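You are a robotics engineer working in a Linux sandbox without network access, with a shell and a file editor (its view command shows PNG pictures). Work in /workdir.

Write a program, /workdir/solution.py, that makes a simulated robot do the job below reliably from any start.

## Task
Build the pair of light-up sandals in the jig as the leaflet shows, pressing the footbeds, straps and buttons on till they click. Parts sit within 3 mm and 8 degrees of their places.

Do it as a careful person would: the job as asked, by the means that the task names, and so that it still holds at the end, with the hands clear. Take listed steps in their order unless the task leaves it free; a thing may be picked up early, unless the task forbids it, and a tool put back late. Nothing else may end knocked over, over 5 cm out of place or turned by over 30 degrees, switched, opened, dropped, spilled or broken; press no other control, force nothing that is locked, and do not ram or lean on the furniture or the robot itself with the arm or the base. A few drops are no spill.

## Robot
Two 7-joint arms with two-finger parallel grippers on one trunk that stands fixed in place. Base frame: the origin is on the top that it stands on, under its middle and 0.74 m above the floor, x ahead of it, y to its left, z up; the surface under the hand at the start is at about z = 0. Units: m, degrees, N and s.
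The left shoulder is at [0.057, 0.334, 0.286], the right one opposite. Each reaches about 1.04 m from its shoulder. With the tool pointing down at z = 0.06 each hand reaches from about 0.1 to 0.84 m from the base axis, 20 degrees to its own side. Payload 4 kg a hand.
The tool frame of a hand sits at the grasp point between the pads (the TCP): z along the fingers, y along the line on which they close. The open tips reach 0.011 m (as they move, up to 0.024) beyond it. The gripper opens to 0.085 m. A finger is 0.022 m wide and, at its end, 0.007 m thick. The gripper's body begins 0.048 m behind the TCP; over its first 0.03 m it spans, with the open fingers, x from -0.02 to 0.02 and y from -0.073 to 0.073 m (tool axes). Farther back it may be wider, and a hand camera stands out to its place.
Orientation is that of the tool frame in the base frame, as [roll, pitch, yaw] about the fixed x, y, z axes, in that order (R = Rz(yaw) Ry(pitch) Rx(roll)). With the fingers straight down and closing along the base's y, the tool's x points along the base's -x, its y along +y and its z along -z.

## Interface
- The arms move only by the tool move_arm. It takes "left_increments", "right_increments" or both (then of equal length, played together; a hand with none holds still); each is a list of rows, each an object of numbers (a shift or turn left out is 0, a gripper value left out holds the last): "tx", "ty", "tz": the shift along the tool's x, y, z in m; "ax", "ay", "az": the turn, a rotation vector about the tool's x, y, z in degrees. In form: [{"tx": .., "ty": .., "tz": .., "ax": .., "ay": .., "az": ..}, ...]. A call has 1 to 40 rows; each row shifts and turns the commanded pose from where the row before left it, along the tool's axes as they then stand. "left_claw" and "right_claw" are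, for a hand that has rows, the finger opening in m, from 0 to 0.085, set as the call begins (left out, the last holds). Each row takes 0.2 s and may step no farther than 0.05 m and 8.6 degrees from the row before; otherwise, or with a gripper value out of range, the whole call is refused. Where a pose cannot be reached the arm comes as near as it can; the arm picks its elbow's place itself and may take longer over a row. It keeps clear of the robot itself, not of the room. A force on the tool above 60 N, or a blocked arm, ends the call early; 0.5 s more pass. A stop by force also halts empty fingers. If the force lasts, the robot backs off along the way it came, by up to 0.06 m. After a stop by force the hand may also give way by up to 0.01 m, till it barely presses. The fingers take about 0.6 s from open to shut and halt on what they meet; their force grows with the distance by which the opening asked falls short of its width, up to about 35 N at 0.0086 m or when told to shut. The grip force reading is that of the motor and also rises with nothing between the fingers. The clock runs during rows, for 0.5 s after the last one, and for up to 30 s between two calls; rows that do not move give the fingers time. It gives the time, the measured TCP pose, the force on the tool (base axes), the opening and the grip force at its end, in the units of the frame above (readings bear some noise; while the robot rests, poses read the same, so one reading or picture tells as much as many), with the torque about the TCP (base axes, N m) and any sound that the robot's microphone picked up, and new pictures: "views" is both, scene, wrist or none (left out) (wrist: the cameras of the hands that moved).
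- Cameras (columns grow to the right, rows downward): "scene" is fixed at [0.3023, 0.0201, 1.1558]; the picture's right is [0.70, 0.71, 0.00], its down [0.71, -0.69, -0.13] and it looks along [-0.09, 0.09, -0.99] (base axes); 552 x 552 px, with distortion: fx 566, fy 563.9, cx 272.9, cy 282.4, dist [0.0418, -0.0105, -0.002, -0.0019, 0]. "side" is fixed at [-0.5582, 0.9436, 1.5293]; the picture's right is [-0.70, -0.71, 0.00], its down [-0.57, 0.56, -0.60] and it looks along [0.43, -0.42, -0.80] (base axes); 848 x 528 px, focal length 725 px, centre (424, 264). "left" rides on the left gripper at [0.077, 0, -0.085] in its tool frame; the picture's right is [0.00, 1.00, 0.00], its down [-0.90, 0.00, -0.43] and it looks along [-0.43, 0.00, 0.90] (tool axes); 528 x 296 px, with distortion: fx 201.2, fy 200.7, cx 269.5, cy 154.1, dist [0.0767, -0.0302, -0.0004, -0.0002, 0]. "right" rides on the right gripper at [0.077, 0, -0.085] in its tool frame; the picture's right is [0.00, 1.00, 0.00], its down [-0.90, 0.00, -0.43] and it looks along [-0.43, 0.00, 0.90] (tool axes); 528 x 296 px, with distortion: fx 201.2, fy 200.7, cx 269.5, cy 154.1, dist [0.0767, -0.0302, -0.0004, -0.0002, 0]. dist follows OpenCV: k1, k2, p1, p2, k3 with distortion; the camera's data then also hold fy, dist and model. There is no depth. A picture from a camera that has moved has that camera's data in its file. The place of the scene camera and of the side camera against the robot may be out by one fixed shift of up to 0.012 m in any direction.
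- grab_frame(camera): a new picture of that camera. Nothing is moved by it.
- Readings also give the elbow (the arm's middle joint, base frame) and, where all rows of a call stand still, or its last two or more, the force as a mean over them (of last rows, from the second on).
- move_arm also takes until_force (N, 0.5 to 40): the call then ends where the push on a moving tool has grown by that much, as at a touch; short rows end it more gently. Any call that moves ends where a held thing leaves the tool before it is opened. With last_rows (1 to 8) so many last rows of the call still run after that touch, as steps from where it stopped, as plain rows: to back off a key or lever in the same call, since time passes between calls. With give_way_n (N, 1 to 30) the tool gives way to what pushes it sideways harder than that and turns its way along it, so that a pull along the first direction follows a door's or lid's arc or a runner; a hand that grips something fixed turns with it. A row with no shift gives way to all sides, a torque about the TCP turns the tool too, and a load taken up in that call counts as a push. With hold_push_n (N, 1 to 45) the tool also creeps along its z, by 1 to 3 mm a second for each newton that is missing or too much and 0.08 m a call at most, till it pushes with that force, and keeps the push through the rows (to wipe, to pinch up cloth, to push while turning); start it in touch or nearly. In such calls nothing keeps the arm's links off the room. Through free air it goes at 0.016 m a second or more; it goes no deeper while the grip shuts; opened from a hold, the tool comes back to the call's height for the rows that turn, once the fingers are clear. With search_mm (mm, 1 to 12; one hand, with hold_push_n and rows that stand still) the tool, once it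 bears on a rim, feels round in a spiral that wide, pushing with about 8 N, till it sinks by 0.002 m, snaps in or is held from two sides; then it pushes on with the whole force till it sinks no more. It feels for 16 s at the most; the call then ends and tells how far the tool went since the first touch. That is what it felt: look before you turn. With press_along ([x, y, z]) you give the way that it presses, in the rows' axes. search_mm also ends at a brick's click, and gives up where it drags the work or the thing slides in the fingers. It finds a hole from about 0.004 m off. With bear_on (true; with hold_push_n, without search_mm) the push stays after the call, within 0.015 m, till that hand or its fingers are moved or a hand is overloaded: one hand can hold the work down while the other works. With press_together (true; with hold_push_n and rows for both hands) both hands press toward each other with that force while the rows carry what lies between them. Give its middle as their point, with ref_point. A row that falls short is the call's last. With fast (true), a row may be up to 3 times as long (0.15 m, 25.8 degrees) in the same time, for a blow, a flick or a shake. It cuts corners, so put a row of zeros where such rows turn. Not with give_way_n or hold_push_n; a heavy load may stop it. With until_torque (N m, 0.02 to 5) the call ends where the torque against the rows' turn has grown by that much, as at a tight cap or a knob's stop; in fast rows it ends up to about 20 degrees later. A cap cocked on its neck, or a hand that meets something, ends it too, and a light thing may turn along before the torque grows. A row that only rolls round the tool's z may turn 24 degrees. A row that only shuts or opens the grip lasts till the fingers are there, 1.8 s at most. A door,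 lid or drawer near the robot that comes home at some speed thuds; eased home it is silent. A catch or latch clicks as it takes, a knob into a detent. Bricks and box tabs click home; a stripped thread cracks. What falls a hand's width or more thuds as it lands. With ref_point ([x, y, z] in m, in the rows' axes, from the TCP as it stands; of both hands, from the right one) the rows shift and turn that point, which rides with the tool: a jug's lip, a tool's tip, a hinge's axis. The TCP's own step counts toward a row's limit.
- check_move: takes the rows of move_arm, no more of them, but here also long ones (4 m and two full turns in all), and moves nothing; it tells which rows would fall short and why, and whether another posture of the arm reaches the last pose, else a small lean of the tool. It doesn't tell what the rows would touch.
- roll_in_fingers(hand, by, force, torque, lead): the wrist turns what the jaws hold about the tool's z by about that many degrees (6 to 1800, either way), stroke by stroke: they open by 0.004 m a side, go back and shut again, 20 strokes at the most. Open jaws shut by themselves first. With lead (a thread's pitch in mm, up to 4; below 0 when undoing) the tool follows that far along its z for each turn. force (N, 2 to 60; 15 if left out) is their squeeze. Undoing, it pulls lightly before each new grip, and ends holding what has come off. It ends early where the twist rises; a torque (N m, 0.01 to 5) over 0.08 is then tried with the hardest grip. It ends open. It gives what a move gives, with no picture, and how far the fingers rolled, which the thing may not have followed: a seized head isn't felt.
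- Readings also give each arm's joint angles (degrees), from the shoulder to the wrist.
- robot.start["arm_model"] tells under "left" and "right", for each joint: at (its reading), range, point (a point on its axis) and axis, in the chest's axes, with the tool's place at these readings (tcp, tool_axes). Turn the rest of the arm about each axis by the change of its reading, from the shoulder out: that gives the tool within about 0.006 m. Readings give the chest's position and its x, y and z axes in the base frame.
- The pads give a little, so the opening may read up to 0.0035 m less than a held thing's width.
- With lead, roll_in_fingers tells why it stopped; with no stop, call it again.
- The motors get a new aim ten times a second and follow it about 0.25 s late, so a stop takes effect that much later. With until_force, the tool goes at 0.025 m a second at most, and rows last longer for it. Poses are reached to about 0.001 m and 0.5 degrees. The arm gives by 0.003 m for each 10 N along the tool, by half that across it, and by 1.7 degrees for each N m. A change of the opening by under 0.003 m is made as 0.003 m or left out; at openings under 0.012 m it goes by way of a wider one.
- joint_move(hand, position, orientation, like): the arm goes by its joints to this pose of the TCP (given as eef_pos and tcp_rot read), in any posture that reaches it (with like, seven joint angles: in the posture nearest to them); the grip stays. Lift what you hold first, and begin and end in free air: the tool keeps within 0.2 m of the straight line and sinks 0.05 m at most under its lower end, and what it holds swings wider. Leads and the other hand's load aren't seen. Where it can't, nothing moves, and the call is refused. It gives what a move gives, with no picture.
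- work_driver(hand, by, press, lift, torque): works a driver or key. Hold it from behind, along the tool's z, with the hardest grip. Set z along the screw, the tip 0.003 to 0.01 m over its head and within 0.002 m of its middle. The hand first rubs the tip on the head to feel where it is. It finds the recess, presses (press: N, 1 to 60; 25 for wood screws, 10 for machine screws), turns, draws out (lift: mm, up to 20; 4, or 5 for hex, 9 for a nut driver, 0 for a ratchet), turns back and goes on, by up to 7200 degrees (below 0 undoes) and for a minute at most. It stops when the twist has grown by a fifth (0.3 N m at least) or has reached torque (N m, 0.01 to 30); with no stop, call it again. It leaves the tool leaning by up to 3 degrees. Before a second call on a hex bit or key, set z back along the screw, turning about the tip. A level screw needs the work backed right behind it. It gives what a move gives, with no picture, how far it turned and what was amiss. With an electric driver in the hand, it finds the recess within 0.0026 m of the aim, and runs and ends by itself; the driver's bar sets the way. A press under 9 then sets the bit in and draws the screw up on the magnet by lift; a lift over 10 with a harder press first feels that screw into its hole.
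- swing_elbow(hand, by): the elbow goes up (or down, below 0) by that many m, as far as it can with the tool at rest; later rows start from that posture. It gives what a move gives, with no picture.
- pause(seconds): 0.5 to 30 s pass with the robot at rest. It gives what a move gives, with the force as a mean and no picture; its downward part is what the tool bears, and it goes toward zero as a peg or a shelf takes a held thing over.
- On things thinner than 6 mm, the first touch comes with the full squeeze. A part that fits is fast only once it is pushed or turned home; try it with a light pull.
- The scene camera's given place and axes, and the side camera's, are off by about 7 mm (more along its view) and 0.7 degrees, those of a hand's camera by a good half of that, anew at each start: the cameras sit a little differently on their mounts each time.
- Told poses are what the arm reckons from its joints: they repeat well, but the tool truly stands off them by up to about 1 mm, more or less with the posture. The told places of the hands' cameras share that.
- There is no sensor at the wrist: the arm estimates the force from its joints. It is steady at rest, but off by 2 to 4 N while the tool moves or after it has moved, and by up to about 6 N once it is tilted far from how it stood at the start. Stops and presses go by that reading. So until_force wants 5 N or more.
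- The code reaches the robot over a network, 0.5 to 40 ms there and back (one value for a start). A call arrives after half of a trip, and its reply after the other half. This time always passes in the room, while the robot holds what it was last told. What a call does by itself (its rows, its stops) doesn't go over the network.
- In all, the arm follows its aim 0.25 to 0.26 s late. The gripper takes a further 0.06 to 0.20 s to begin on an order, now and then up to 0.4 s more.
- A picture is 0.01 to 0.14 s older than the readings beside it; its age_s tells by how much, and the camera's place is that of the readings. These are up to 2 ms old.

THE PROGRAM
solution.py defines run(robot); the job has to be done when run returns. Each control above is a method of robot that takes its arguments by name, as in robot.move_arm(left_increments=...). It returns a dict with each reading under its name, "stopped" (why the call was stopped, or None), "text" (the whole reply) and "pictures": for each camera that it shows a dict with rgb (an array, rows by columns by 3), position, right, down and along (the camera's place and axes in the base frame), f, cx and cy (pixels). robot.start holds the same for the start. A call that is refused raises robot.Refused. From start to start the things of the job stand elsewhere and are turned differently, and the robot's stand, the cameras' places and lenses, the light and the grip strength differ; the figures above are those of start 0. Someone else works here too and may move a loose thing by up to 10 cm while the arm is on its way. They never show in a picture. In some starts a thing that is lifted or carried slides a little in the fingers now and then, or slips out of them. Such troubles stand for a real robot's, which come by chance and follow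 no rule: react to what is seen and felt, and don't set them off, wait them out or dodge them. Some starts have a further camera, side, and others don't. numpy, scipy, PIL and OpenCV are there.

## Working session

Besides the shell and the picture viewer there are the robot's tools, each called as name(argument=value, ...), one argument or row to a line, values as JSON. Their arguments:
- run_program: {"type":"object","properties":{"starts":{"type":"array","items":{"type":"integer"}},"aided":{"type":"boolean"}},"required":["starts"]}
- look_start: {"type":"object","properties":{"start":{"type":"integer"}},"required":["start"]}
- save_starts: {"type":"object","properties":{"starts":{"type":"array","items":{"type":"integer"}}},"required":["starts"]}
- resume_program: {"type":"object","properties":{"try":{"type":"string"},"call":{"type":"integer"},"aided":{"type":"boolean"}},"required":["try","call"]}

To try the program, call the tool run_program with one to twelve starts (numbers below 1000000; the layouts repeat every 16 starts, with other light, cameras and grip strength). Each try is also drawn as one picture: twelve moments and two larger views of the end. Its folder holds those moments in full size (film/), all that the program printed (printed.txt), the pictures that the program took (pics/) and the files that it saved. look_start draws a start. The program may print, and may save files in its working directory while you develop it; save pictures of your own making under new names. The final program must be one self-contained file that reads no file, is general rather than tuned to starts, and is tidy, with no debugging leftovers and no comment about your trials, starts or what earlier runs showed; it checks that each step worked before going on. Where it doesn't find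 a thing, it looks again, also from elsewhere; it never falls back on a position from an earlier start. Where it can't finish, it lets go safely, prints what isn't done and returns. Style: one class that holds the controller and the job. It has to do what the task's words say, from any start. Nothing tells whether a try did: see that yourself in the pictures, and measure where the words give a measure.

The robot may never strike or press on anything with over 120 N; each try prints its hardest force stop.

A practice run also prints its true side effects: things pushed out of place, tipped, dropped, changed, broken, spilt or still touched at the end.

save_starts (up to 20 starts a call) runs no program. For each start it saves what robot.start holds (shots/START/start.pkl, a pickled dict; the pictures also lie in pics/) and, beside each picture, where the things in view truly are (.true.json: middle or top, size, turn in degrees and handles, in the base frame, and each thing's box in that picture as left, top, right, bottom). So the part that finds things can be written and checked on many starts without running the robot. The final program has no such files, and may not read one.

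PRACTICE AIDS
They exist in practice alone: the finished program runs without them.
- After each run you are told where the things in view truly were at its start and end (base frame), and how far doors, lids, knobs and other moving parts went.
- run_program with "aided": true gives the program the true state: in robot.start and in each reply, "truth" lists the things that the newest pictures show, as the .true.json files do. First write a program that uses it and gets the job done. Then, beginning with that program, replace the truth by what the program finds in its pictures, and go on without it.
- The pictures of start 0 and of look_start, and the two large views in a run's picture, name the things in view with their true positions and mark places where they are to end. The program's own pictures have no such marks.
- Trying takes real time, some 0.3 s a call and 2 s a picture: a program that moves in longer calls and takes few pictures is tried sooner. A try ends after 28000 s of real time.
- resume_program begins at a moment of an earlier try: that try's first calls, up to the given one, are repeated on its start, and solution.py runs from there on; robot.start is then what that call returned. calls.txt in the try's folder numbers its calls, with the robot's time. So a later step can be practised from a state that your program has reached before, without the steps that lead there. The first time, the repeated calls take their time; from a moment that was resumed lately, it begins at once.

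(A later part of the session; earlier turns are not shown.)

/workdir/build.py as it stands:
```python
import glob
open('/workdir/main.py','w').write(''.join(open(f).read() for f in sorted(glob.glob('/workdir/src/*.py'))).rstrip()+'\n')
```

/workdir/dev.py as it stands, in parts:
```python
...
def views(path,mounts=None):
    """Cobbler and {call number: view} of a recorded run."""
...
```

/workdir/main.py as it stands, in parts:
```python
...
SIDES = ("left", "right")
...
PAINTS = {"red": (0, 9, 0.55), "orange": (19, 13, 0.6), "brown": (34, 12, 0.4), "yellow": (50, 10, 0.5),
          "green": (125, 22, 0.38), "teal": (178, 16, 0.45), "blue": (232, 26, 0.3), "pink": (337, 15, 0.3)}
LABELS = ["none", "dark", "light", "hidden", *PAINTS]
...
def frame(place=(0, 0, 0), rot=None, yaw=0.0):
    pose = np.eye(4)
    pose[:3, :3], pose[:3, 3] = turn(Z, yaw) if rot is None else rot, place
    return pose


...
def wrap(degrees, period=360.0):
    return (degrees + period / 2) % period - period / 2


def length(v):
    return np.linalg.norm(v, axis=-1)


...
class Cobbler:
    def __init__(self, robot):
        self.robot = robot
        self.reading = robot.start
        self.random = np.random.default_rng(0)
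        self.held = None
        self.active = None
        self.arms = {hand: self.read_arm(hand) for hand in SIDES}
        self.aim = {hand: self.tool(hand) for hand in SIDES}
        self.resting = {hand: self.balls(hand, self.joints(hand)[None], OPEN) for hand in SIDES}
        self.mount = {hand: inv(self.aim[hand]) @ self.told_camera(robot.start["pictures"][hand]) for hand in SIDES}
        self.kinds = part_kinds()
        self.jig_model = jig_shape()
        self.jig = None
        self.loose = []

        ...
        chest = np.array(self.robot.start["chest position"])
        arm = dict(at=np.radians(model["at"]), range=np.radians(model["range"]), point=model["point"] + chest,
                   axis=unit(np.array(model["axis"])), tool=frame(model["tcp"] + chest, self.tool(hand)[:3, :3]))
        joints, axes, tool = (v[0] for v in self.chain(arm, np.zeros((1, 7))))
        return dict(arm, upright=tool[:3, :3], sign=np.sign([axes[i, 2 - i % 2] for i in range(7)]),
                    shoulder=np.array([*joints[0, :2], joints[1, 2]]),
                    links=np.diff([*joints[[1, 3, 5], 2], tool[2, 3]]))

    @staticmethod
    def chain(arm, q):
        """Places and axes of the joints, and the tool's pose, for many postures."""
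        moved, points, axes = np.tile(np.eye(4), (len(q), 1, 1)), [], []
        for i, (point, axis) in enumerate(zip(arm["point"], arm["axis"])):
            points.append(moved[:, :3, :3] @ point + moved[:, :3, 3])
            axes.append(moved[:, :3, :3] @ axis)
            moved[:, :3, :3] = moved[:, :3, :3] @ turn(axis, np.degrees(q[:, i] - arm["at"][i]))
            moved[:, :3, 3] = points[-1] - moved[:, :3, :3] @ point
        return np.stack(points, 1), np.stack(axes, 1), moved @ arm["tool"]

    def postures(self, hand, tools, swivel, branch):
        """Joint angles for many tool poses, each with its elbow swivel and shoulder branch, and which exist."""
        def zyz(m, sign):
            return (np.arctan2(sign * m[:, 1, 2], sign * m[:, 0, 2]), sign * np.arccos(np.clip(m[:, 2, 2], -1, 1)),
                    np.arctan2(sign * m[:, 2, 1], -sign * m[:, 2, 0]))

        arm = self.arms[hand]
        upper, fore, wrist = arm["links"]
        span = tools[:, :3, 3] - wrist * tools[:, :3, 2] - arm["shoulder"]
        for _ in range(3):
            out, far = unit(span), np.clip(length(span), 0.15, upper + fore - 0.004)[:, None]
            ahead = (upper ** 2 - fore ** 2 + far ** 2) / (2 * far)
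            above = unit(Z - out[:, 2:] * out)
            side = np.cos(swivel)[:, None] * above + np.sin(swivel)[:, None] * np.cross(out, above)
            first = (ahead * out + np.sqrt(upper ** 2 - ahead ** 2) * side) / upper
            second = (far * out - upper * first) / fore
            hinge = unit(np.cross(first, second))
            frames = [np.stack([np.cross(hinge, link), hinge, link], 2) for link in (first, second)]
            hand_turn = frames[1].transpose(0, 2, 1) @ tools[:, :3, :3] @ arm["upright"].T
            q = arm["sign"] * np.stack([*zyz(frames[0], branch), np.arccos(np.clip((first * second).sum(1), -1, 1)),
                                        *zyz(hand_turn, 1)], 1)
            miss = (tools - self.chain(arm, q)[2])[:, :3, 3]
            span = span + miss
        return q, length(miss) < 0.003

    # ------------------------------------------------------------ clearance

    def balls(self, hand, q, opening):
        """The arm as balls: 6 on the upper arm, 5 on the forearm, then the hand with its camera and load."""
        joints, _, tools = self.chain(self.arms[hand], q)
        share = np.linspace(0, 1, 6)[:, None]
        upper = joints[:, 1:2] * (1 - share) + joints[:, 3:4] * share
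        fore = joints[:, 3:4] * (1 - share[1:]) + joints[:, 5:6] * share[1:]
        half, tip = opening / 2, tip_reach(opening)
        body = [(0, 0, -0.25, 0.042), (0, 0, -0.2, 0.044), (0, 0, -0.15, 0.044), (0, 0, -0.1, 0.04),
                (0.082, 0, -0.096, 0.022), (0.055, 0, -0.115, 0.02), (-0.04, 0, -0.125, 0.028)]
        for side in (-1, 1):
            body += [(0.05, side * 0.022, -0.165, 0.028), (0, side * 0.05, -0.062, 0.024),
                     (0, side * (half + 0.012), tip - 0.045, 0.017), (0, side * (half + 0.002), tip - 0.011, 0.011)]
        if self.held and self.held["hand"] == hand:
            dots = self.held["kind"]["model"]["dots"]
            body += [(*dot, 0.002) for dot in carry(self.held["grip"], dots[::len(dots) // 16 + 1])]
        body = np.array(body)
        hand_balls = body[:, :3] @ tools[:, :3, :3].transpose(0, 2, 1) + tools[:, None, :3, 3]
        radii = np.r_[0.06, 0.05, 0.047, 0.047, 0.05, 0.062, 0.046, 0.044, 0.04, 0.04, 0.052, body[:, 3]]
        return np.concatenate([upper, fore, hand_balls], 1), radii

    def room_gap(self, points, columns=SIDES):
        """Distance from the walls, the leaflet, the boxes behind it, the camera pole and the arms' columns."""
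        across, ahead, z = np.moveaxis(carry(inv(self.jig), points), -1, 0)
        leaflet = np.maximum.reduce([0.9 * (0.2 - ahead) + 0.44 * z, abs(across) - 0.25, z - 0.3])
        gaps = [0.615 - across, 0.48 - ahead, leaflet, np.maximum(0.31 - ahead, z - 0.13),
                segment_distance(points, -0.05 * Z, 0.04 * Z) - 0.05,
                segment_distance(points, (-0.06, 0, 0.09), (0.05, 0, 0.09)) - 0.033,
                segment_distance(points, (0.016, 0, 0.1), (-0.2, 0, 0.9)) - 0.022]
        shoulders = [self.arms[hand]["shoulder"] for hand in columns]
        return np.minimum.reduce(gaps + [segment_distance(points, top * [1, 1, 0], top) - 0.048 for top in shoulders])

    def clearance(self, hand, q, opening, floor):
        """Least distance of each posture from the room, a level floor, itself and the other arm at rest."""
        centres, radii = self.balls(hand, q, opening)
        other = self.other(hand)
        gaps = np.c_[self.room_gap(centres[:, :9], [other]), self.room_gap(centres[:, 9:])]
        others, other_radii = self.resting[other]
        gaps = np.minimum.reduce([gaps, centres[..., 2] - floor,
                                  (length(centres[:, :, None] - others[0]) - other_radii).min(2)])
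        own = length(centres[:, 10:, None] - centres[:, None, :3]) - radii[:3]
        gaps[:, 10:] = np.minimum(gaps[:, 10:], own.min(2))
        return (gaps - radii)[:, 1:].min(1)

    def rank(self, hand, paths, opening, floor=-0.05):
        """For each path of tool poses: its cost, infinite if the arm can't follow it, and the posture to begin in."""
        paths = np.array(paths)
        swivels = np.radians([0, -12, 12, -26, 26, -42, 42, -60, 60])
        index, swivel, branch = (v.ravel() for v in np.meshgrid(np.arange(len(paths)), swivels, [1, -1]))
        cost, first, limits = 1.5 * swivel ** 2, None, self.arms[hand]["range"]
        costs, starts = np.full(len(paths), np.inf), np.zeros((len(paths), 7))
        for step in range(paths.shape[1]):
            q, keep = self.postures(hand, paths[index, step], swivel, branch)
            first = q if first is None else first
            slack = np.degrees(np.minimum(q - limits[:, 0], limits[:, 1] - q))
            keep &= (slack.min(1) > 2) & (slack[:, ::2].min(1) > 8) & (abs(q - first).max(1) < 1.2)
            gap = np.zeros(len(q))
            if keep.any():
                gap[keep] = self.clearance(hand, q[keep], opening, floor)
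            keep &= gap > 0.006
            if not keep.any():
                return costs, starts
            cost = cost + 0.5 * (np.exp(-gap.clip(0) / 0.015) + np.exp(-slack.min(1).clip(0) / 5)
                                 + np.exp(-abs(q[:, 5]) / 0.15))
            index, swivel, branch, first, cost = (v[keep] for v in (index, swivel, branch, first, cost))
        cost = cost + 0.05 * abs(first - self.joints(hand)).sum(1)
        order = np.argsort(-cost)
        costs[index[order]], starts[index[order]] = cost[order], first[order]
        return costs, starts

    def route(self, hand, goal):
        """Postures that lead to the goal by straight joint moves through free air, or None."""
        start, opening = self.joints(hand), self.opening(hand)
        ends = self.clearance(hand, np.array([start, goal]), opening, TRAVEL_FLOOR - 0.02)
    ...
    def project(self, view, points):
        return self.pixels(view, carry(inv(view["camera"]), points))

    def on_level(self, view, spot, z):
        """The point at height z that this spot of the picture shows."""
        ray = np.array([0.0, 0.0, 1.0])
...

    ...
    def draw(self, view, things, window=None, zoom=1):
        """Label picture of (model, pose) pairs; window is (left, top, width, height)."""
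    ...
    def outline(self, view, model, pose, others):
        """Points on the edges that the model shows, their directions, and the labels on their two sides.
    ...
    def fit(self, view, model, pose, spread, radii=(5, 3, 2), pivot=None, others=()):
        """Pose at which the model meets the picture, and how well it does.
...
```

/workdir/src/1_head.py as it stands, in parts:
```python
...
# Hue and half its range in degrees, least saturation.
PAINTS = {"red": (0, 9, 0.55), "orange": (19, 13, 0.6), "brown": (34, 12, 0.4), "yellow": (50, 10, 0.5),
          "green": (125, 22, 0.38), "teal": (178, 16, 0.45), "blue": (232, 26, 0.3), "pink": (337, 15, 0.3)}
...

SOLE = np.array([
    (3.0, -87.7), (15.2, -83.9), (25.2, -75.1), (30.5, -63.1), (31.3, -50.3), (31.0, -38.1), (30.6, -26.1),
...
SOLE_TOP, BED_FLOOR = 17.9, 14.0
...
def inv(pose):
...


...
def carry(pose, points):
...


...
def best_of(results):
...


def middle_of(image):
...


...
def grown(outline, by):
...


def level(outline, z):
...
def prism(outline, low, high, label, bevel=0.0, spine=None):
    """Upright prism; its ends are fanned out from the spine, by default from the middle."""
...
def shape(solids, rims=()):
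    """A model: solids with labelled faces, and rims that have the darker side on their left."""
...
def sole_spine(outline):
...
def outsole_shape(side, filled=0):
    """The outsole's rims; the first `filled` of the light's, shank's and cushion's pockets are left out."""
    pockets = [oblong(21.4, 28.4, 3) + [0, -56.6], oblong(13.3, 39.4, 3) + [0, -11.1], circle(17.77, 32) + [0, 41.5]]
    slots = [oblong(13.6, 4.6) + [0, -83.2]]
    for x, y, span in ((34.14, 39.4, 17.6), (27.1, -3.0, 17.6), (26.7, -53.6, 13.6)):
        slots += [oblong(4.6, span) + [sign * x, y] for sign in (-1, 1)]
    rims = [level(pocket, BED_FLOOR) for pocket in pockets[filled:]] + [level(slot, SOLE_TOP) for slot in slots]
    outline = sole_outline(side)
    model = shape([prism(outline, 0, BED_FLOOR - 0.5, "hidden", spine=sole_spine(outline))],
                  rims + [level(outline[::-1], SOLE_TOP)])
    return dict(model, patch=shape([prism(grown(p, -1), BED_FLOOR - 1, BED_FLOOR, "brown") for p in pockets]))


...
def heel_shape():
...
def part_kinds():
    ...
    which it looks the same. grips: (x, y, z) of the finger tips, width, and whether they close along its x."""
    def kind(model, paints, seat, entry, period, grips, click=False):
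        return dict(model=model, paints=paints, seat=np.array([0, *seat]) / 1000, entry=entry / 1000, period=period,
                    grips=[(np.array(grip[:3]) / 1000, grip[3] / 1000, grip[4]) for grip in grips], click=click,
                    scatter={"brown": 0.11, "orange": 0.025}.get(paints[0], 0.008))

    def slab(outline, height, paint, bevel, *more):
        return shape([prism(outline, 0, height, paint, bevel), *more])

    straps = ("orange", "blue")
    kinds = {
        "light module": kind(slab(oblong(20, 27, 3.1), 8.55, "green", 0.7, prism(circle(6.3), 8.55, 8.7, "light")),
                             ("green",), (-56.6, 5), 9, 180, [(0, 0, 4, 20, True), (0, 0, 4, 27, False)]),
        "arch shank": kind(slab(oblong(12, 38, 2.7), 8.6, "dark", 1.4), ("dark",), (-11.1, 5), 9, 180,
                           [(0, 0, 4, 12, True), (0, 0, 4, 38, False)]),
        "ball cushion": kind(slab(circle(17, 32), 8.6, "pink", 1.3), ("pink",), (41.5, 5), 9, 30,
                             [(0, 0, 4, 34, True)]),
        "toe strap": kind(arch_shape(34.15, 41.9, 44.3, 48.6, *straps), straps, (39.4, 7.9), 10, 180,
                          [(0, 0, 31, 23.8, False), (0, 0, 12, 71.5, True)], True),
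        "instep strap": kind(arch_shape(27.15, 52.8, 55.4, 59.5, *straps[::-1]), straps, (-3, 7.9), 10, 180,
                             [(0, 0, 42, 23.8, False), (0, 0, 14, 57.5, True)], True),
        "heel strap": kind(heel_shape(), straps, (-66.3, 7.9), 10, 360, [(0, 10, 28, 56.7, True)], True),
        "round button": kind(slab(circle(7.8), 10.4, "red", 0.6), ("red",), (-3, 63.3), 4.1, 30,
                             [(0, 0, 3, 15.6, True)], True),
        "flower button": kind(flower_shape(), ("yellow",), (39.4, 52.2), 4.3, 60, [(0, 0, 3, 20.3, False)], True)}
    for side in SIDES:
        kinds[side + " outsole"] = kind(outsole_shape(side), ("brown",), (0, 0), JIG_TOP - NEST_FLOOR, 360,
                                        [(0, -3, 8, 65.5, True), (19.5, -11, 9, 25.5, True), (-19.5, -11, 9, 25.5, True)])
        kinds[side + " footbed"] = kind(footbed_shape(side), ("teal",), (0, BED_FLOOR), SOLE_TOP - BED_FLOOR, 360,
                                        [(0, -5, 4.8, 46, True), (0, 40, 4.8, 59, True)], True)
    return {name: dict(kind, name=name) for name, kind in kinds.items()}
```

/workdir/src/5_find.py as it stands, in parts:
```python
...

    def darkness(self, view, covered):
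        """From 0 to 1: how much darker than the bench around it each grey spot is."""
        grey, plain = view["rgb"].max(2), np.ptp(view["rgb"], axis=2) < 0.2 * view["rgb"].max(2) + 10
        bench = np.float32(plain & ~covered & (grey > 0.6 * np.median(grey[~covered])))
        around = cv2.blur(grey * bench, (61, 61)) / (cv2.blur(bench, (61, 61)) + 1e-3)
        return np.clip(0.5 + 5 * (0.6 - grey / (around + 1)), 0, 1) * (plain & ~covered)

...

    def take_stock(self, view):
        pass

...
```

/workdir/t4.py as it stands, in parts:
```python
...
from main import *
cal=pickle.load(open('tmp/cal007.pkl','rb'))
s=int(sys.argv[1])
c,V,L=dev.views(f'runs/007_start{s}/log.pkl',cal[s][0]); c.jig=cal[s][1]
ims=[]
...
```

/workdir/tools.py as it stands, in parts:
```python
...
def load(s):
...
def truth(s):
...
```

View /workdir/tmp/a.png

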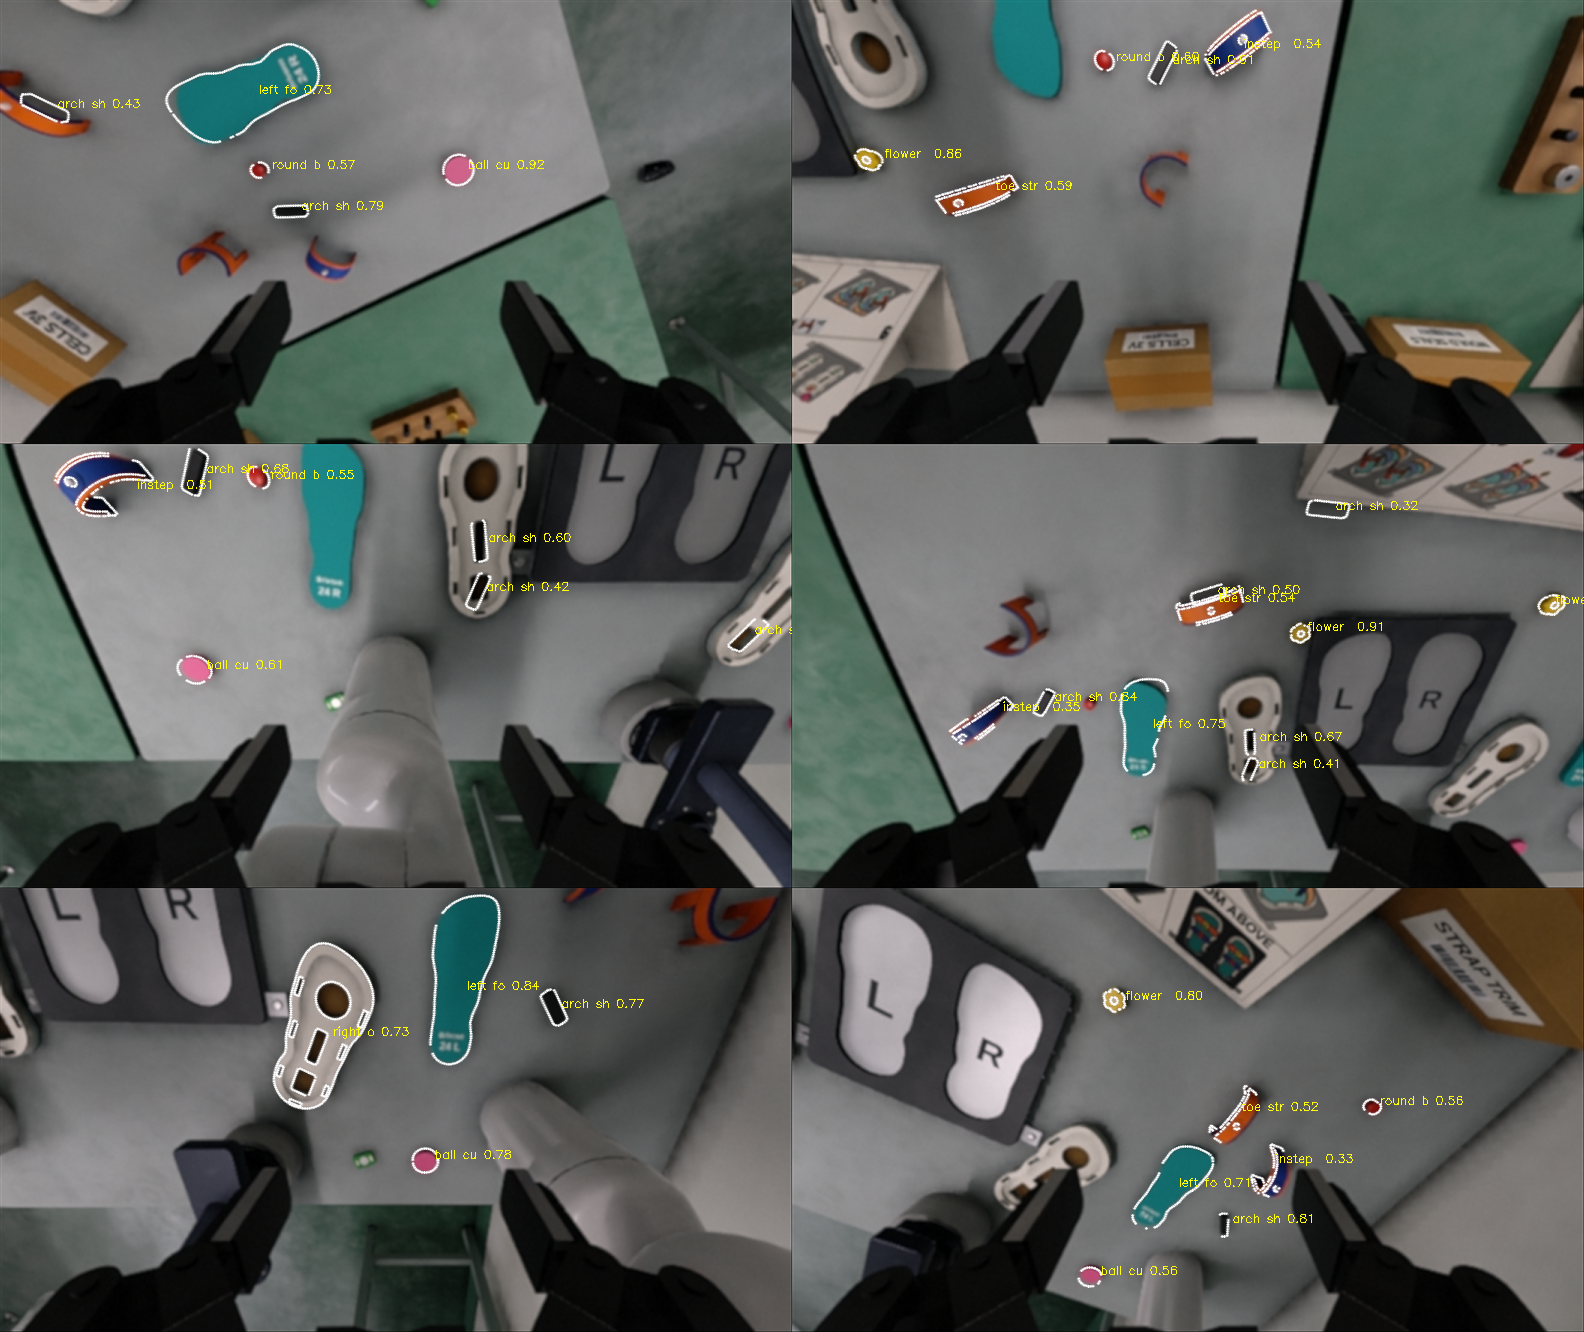

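```bash
cd /workdir && cat > t5.py <<'EOF'
import dev, tools, time, pickle, sys
from main import *
cal=pickle.load(open('tmp/cal007.pkl','rb'))
S={}
for s in cal:
    c,V,L=dev.views(f'runs/007_start{s}/log.pkl',cal[s][0]); c.jig=cal[s][1]; T=tools.truth(s); casts={}
    for i,v in V.items():
        if v['name'] not in SIDES: continue
        raw=L[i][2]['pictures'][v['name']]['rgb']; casts.setdefault(v['name'],[]).append(raw.mean((0,1))/v['rgb'].mean((0,1)))
        hid=c.draw(v,v['hiders'])>0
        for t in T:
            k=c.kinds[t['name']]; P=frame([*t['centre'][:2],0],yaw=t['yaw'])
            at=c.project(v,P[:3,3])
            if not(20<at[0]<508 and 10<at[1]<200) or length(P[:3,3]-v['camera'][:3,3])>0.5 or c.room_gap(np.linspace(P[:3,3],v['camera'][:3,3],20)).min()<0: continue
            P,q=c.fit(v,k['model'],P,(2,2,0,0,0,2),(3,2))
            lab=c.draw(v,[(k['model'].get('patch',k['model']),P)])
            for paint in k['paints']:
                m=(cv2.erode(np.uint8(lab==LABELS.index(paint)),np.ones((3,3)))>0)&~hid
                if m.sum()<3: continue
                hsv=cv2.cvtColor(v['rgb'],cv2.COLOR_RGB2HSV)[m]; ref=np.median(v['rgb'][:180].max(2))
                h0=PAINTS.get(paint,(0,))[0]
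                S.setdefault((t['name'].split(' ',1)[-1] if 'strap' not in t['name'] else t['name'],paint),[]).append([np.median(wrap(hsv[:,0]-h0))+h0,np.median(hsv[:,1]),np.median(hsv[:,2])/ref,np.median(hsv[:,2])])
    print(s,{k:(np.median(v,0),np.std(v,0).max().round(3)) for k,v in casts.items()})
for k,v in S.items():
    v=np.array(v); print(k,len(v),*[np.percentile(v[:,j],[2,10,50,90,98]).round(0 if j in(0,3) else 2) for j in range(4)])
EOF
python3 t5.py
```

```text
0 {'left': (array([1.01, 1.02, 0.98]), np.float64(0.002)), 'right': (array([0.97, 1.02, 1.01]), np.float64(0.001))}
2 {'left': (array([0.94, 1.03, 1.03]), np.float64(0.003)), 'right': (array([0.97, 1.02, 1.01]), np.float64(0.002))}
3 {'left': (array([0.99, 1.03, 0.98]), np.float64(0.007)), 'right': (array([0.97, 1.02, 1.01]), np.float64(0.006))}
4 {'left': (array([0.98, 1.02, 1.  ]), np.float64(0.003)), 'right': (array([0.99, 1.02, 0.99]), np.float64(0.004))}
6 {'left': (array([0.98, 1.03, 0.99]), np.float64(0.003)), 'right': (array([0.99, 1.03, 0.98]), np.float64(0.004))}
9 {'left': (array([0.98, 1.01, 1.01]), np.float64(0.001)), 'right': (array([0.99, 1.02, 0.98]), np.float64(0.004))}
13 {'left': (array([0.99, 1.02, 0.99]), np.float64(0.003)), 'right': (array([0.95, 1.03, 1.02]), np.float64(0.006))}
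15 {'left': (array([0.96, 1.03, 1.01]), np.float64(0.005)), 'right': (array([1.01, 1.02, 0.97]), np.float64(0.001))}
('outsole', 'brown') 68 [28. 29. 31. 33. 33.] [0.47 0.58 0.65 0.73 0.75] [0.3  0.42 0.59 0.71 0.75] [32. 45. 67. 85. 96.]
('footbed', 'teal') 56 [180. 181. 181. 181. 182.] [0.75 0.78 0.82 0.84 0.86] [0.82 0.9  0.98 1.09 1.13] [ 86.  96. 117. 143. 155.]
('button', 'yellow') 27 [44. 44. 45. 47. 47.] [0.49 0.6  0.8  0.86 0.88] [1.31 1.44 1.63 1.79 2.05] [145. 157. 192. 235. 245.]
('instep strap', 'orange') 23 [ 1.  4. 15. 19. 21.] [0.43 0.45 0.67 0.81 0.85] [0.97 1.05 1.29 1.58 1.66] [123. 139. 160. 188. 196.]
('instep strap', 'blue') 23 [225. 226. 227. 230. 231.] [0.62 0.63 0.69 0.78 0.79] [0.51 0.61 0.85 1.01 1.08] [ 62.  76. 101. 122. 127.]
('button', 'red') 22 [ 1.  2.  2.  2. 58.] [0.26 0.62 0.74 0.87 0.89] [0.96 1.05 1.2  1.43 1.46] [123. 131. 152. 177. 185.]
('module', 'green') 38 [117. 119. 125. 127. 131.] [0.22 0.3  0.53 0.61 0.62] [0.66 0.82 0.92 1.05 1.24] [ 70.  90. 110. 141. 163.]
('shank', 'dark') 41 [-150.  -96.  -10.   46.  109.] [0.03 0.04 0.05 0.08 0.11] [0.12 0.17 0.28 0.51 0.7 ] [12. 16. 34. 70. 80.]
('cushion', 'pink') 32 [337. 338. 339. 339. 341.] [0.44 0.51 0.6  0.63 0.66] [1.35 1.42 1.6  1.83 2.03] [137. 154. 185. 227. 244.]
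('toe strap', 'orange') 34 [15. 19. 21. 23. 23.] [0.82 0.83 0.89 0.93 0.94] [0.89 1.2  1.56 1.79 1.85] [110. 141. 174. 213. 240.]
('toe strap', 'blue') 33 [251. 273. 331. 353. 359.] [0.3  0.34 0.46 0.58 0.66] [0.28 0.32 0.43 0.63 0.67] [28. 36. 51. 79. 89.]
('heel strap', 'orange') 20 [11. 12. 13. 18. 70.] [0.27 0.7  0.78 0.89 0.91] [0.66 0.7  0.74 1.18 1.23] [ 77.  80. 104. 140. 169.]
('heel strap', 'blue') 18 [237. 240. 276. 313. 327.] [0.09 0.21 0.3  0.41 0.44] [0.43 0.51 0.59 0.72 0.78] [ 57.  60.  75.  97. 118.]
```

```bash
cd /workdir && python3 - <<'EOF'
p='src/5_find.py'; s=open(p).read()
a=s.index('    def darkness(self, view, covered):'); b=s.index('    def take_stock(self, view):')
s=s[:a]+'''    @staticmethod
    def darkness(view, covered):
        """From 0 to 1: how much darker than the bench around it each grey spot is."""
        grey = view["rgb"].max(2)
        plain = (np.ptp(view["rgb"], axis=2) < 0.15 * grey + 8) & ~covered
        bench = np.float32(plain & (grey > 0.6 * np.median(grey[~covered])))
        around = cv2.blur(grey * bench, (61, 61)) / (cv2.blur(bench, (61, 61)) + 1e-3)
        return np.clip(0.5 + 4 * (0.62 - grey / (around + 1)), 0, 1) * plain

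    def patches(self, view, mask, covered):
        """The mask's patches that lie whole on the bench; those close together count as one."""
        count, ids, stats, middles = cv2.connectedComponentsWithStats(np.uint8(mask))
        edge = np.pad(covered[1:-1, 1:-1], 1, constant_values=True)
        eye, groups = view["camera"][:3, 3], []
        for i in sorted(range(1, count), key=lambda i: -stats[i, 4]):
            place = self.on_level(view, middles[i], 0.01)
            across, ahead, _ = carry(inv(self.jig), place)
            if stats[i, 4] > 3 and abs(across) < 0.65 and -0.38 < ahead < 0.35 and length(place - eye) < 0.55:
                near = [members for first, members in groups if length(first - place) < 0.016]
                near[0].append(i) if near else groups.append((place, [i]))
        for place, members in groups:
            patch = np.isin(ids, members)
            if not (patch & edge).any() and self.room_gap(np.linspace(place, eye, 20)).min() > -0.015:
                yield patch

    def lay_over(self, view, model, pose, seen, window, centred):
        """How well the model's colours cover those seen in the window; if centred, it is first shifted onto them."""
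        labels = self.draw(view, [(model, pose)], window, 2 if max(window[2:]) > 50 else 4)
        drawn = cv2.blur(cv2.resize(TINTS[labels], window[2:], interpolation=cv2.INTER_AREA), (3, 3))
        if length(drawn).sum() < 1:
            return 0.0, pose
        if centred:
            ours, theirs = (middle_of(length(image)) + window[:2] for image in (drawn, seen))
            drawn = cv2.warpAffine(drawn, np.c_[np.eye(2), theirs - ours], window[2:])
            z = carry(pose, model["dots"])[:, 2].mean()
            pose = frame(self.on_level(view, theirs, z) - self.on_level(view, ours, z)) @ pose
        return 1 - 1.5 * length(drawn - seen).sum() / (length(drawn) + length(seen)).sum(), pose

    def recognise(self, view, kinds, tint, patch):
        """(score, kind, pose) for each of these kinds that may be what makes the patch."""
        left, top, width, height = cv2.boundingRect(np.uint8(patch))
        pad = max(width, height) // 3 + 4
        window = (left - pad, top - pad, width + 2 * pad, height + 2 * pad)
        seen = np.float32(tint * cv2.dilate(np.uint8(patch), np.ones((3, 3)))[..., None])
        seen = cv2.blur(cv2.warpAffine(seen, np.c_[np.eye(2), -np.array(window[:2])], window[2:]), (2, 2))
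        for kind in kinds:
            model, turns, guesses = kind["model"], kind["period"] > 30, []
            place = self.on_level(view, middle_of(np.float32(patch)), model["dots"][:, 2].mean()) * [1, 1, 0]
            for yaw in range(0, kind["period"], 12) if turns else [0]:
                pose = frame(place, yaw=yaw) @ frame(-model["dots"].mean(0) * [1, 1, 0])
                size = np.ptp(self.project(view, carry(pose, model["dots"][::3])), axis=0)
                if (abs(size - [width, height]) < 0.3 * size.max() + 3).all():
                    guesses.append(self.lay_over(view, model, pose, seen, window, True))
            for overlap, pose in sorted(guesses, key=lambda guess: -guess[0])[:2]:
                if overlap > 0.15:
                    pose, quality = self.fit(view, model, pose, (5, 5, 0, 0, 0, 15 * turns), (4, 3, 2))
                    yield (2 * self.lay_over(view, model, pose, seen, window, False)[0] + quality) / 3, kind, pose

    def recognise_outsole(self, view, kinds, patch):
        """(score, kind, pose) for each outsole whose round pocket may be this patch."""
        place = self.on_level(view, middle_of(np.float32(patch)), 0.01) * [1, 1, 0]
        scale = view["focal"][0] / length(place - view["camera"][:3, 3])
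        if not 0.012 < math.sqrt(patch.sum()) / scale < 0.045:
            return
        spots = np.array([(x, y, BED_FLOOR) for y in (-20, -11, -2, -50, -62) for x in (-18, 0, 18)]) / 1000
        guesses = []
        for yaw in range(0, 360, 4):
            pose = frame(place, yaw=yaw) @ frame([0, -0.0415, 0])
            at = np.float32(self.project(view, carry(pose, spots))).reshape(-1, 3, 2)
            grey = cv2.remap(view["rgb"], at, None, cv2.INTER_LINEAR).min(2)
            guesses.append(((grey[:, ::2].min(1) - grey[:, 1]).mean() / (grey.mean() + 20), pose))
        contrast, pose = best_of(guesses)
        for kind in kinds if contrast > 0.3 else []:
            fitted, quality = self.fit(view, kind["model"], pose, (5, 5, 0, 0, 0, 8), (6, 4, 3, 2))
            yield quality, kind, fitted

    def detect(self, view):
        """The loose parts that this picture shows."""
        def silhouette(things, grow):
            return cv2.dilate(np.uint8(self.draw(view, things) > 0), np.ones((grow, grow))) > 0

        hue, saturation, value = np.moveaxis(cv2.cvtColor(view["rgb"], cv2.COLOR_RGB2HSV), 2, 0)
        saturation = saturation * value / (value + 15)
        tint = np.dstack([np.cos(np.radians(hue)), np.sin(np.radians(hue)), 0 * hue])
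        tint *= np.clip((saturation - 0.1) / 0.4, 0, 1)[..., None]
        covered, parts = silhouette(view["hiders"], 7), []
        for family, (low, high, least) in FAMILIES.items():
            kinds = [kind for kind in self.kinds.values() if kind["family"] == family]
            mask = ((hue - low) % 360 < (high - low) % 360) & (saturation > least)
            if family == "dark":
                things = [(part["kind"]["model"], part["pose"]) for part in parts + self.loose
                          if part["kind"]["family"] != family]
                dark = self.darkness(view, covered | silhouette([(self.jig_model["plate"], self.jig), *things], 3))
                mask, tint = dark > 0.5, dark[..., None] * Z
            for patch in self.patches(view, mask, covered):
                results = list(self.recognise_outsole(view, kinds, patch) if family == "brown"
                               else self.recognise(view, kinds, tint, patch))
                if results and best_of(results)[0] > 0.3:
                    score, kind, pose = best_of(results)
                    parts.append(dict(kind=kind, pose=pose, score=score, far=length((pose - view["camera"])[:3, 3])))
        return parts

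'''+s[b:]
open(p,'w').write(s)
p='src/1_head.py'; s=open(p).read()
a=s.index('PAINTS = {'); b=s.index('SOLE = np.array')
s=s[:a]+'''PAINTS = {"red": (2, 9, 0.5), "orange": (17, 14, 0.55), "yellow": (46, 11, 0.5), "green": (124, 22, 0.35),
          "teal": (181, 16, 0.45), "blue": (232, 26, 0.3), "pink": (339, 14, 0.3)}
LABELS = ["none", "dark", "light", "hidden", *PAINTS]
HIDDEN = LABELS.index("hidden")
TINTS = np.float32([0 * Z, Z, 0 * Z, 0 * Z] + [(math.cos(math.radians(hue)), math.sin(math.radians(hue)), 0)
                                               for hue, _, _ in PAINTS.values()])
# The range of hues and the least saturation by which parts are first noticed.
FAMILIES = {"brown": (23, 40, 0.33), "warm": (205, 27, 0.27), "yellow": (38, 70, 0.35), "green": (95, 155, 0.2),
            "teal": (165, 200, 0.35), "dark": (0, 0, 0)}

'''+s[b:]
s=s.replace('''    model = shape([prism(outline, 0, BED_FLOOR - 0.5, "hidden", spine=sole_spine(outline))],
                  rims + [level(outline[::-1], SOLE_TOP)])
    return dict(model, patch=shape([prism(grown(p, -1), BED_FLOOR - 1, BED_FLOOR, "brown") for p in pockets]))
''','''    return shape([prism(outline, 0, BED_FLOOR - 0.5, "hidden", spine=sole_spine(outline))],
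                 rims + [level(outline[::-1], SOLE_TOP)])
''')
s=s.replace('''click=click,
                    scatter={"brown": 0.11, "orange": 0.025}.get(paints[0], 0.008))''','click=click)')
s=s.replace('def kind(model, paints,','def kind(model, family,').replace('paints=paints,','family=family,')
for c in ('green','dark','yellow','brown','teal'): s=s.replace(f'("{c}",)',f'"{c}"')
s=s.replace('("pink",)','"warm"').replace('("red",)','"warm"').replace('*straps), straps,','"orange", "blue"), "warm",').replace('*straps[::-1]), straps,','"blue", "orange"), "warm",').replace('heel_shape(), straps,','heel_shape(), "warm",').replace('    straps = ("orange", "blue")\n','')
open(p,'w').write(s)
EOF
sed -i "s/\['paints'\]/['family']/g" t3.py; python3 build.py;  python3 t3.py 0 2 3 4
```

```text
== start 0 0.84 s/view
?? arch shank[36. 17.] v11 0.52 0.45
arch shank 0.89 0.90 0.88
toe strap 0.42[v29 arch s 16mm 85d]
?? arch shank[ -29. -182.] v32 0.34
arch shank 0.94 0.87 0.81
ball cushion 0.90
ball cushion 0.85 0.79
flower button 0.86 0.81 0.81 0.85 0.55
?? flower button[ 233. -329.] v34 0.84 0.85 0.83
heel strap 0.75
?? heel strap[ 431. -178.] v34 0.68 0.71
instep strap 0.73 0.81 0.78 0.68 0.79 0.72 0.71 0.66
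?? instep strap[ -25. -197.] v32 0.75 0.70
left footbed 0.95 0.88[v19 left f 5mm -1d] 0.90
left outsole 0.99 1.00 0.30[v9 right  15mm -176d] 0.99 0.99 0.99 0.99 0.34[v27 right  13mm 179d] 1.00 0.38[v29 right  5mm -173d]
light module 0.59 0.68 0.63
light module 0.71 0.60
right footbed 0.88 0.82
right outsole 1.00 0.33[v11 left o 18mm -179d] 0.99 0.34[v19 left o 18mm -180d] 0.99 0.35[v32 right  13mm 180d] 0.99 0.30[v34 left o 13mm 180d]
round button 0.84 0.94 0.90 0.73 0.87 0.83 0.83 0.85 0.85
?? round button[155. -34.] v32 0.78 0.70
toe strap 0.59 0.56
toe strap 0.63
MISSED []
== start 2 0.66 s/view
?? arch shank[209. 202.] v6 0.47 0.48 0.40
toe strap 0.41[v6 arch s 17mm 49d]
?? arch shank[392. 322.] v6 0.34 0.55
?? arch shank[466. -30.] v6 0.34
arch shank 0.81 0.83 0.76 0.80
arch shank 0.79 0.76 0.80 0.78
?? arch shank[ 197. -542.] v40 0.47
?? arch shank[ 110. -543.] v40 0.39
ball cushion 0.91 0.76
ball cushion 0.79 0.79
flower button 0.80 0.77 0.76[v25 flower 1mm 16d] 0.78
?? flower button[395. -79.] v29 0.82 0.84
heel strap 0.60
?? heel strap[ 263. -462.] v37 0.61 0.63
instep strap 0.56 0.72 0.63 0.54
?? instep strap[ 308. -339.] v34 0.50 0.62
left footbed 0.90 0.81[v34 left f 4mm -0d]
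left outsole 0.94 0.89 0.99 0.98 0.66 0.88 0.32[v29 right  2mm -180d]
right footbed 0.81 0.83[v29 right  5mm 1d]
right outsole 0.90 0.99 0.86
?? round button[ 386. -264.] v18 0.35
round button 0.76 0.81 0.81 0.57[v29 round  5mm -0d]
?? round button[163. 230.] v27 0.33
?? round button[ 443. -399.] v34 0.69 0.65
toe strap 0.60 0.58
toe strap 0.53 0.69
MISSED [('light module', [0.016, 0.403, 0.004]), ('light module', [-0.004, -0.133, 0.004])]
== start 3 0.74 s/view
right outsole 0.40[v5 arch s 10mm 8d]
?? arch shank[106. 357.] v24 0.53
?? arch shank[555. 327.] v26 0.43
?? arch shank[550. 391.] v26 0.37
arch shank 0.79
instep strap 0.57[v29 arch s 4mm 82d]
arch shank 0.90 0.86 0.87
?? arch shank[ 346. -449.] v40 0.54
?? arch shank[ 504. -329.] v40 0.59
ball cushion 0.95
ball cushion 0.77 0.93
?? flower button[ 378. -392.] v14 0.88 0.85 0.86 0.78
flower button 0.85 0.84
?? heel strap[ 341. -458.] v33 0.66 0.70 0.63
instep strap 0.73
?? instep strap[  90. -584.] v37 0.73
left footbed 0.90 0.94 0.81[v33 left f 5mm -0d] 0.90[v37 left f 6mm 0d] 0.81
left outsole 0.99 0.99 0.37[v7 right  13mm 180d] 1.00 0.99 0.30[v16 right  12mm 177d] 0.98 1.00 0.32[v29 left o 13mm 180d] 0.99 0.32[v31 right  14mm -171d]
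light module 0.65 0.60 0.54
light module 0.75
right footbed 0.83 0.96
right outsole 0.35[v9 right  18mm 179d] 1.00 0.32[v18 left o 18mm -177d] 0.99 0.99 0.34[v40 left o 11mm -179d]
round button 0.85
?? round button[ 274. -503.] v33 0.70 0.82 0.79
toe strap 0.58
toe strap 0.56
MISSED [('heel strap', [-0.067, 0.339, 0.023])]
== start 4 0.95 s/view
instep strap 0.35[v20 arch s 20mm 64d] 0.51[v25 arch s 13mm 86d]
arch shank 0.86 0.68
toe strap 0.49[v22 arch s 6mm 89d] 0.46[v25 arch s 17mm -89d]
?? arch shank[362. 114.] v27 0.30
arch shank 0.80 0.86 0.89
?? arch shank[ 114. -410.] v29 0.36 0.38
?? arch shank[ 426. -321.] v32 0.33 0.43
toe strap 0.33[v38 arch s 17mm -90d]
ball cushion 0.87 0.81 0.86 0.82 0.82 0.84 0.82 0.76
ball cushion 0.90 0.95
flower button 0.82 0.84 0.81 0.85 0.84 0.85 0.83 0.79[v29 flower 0mm 10d] 0.85[v32 flower 1mm 10d]
flower button 0.86 0.85
heel strap 0.60
?? heel strap[ 424. -329.] v29 0.65 0.57
instep strap 0.53 0.38
?? instep strap[ 426. -181.] v29 0.68 0.58
right footbed 0.68[v7 left f 12mm -0d] 0.71 0.80 0.82 0.87
left footbed 0.87 0.89
left outsole 0.84 0.88 0.34[v7 left o 12mm 170d] 0.97 0.96 0.35[v15 left o 10mm 171d] 0.84 0.88 0.87
light module 0.47
?? light module[ 123. -419.] v29 0.33 0.71
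right outsole 0.86 0.85 0.38[v9 left o 11mm 171d] 0.95 0.96 0.42[v17 left o 11mm 170d] 0.86 0.89
round button 0.67 0.59 0.69 0.73 0.77 0.88
?? round button[ 182. -215.] v29 0.40
?? round button[ 162. -570.] v36 0.66 0.74
toe strap 0.58 0.56
toe strap 0.59 0.61 0.59
MISSED []
```

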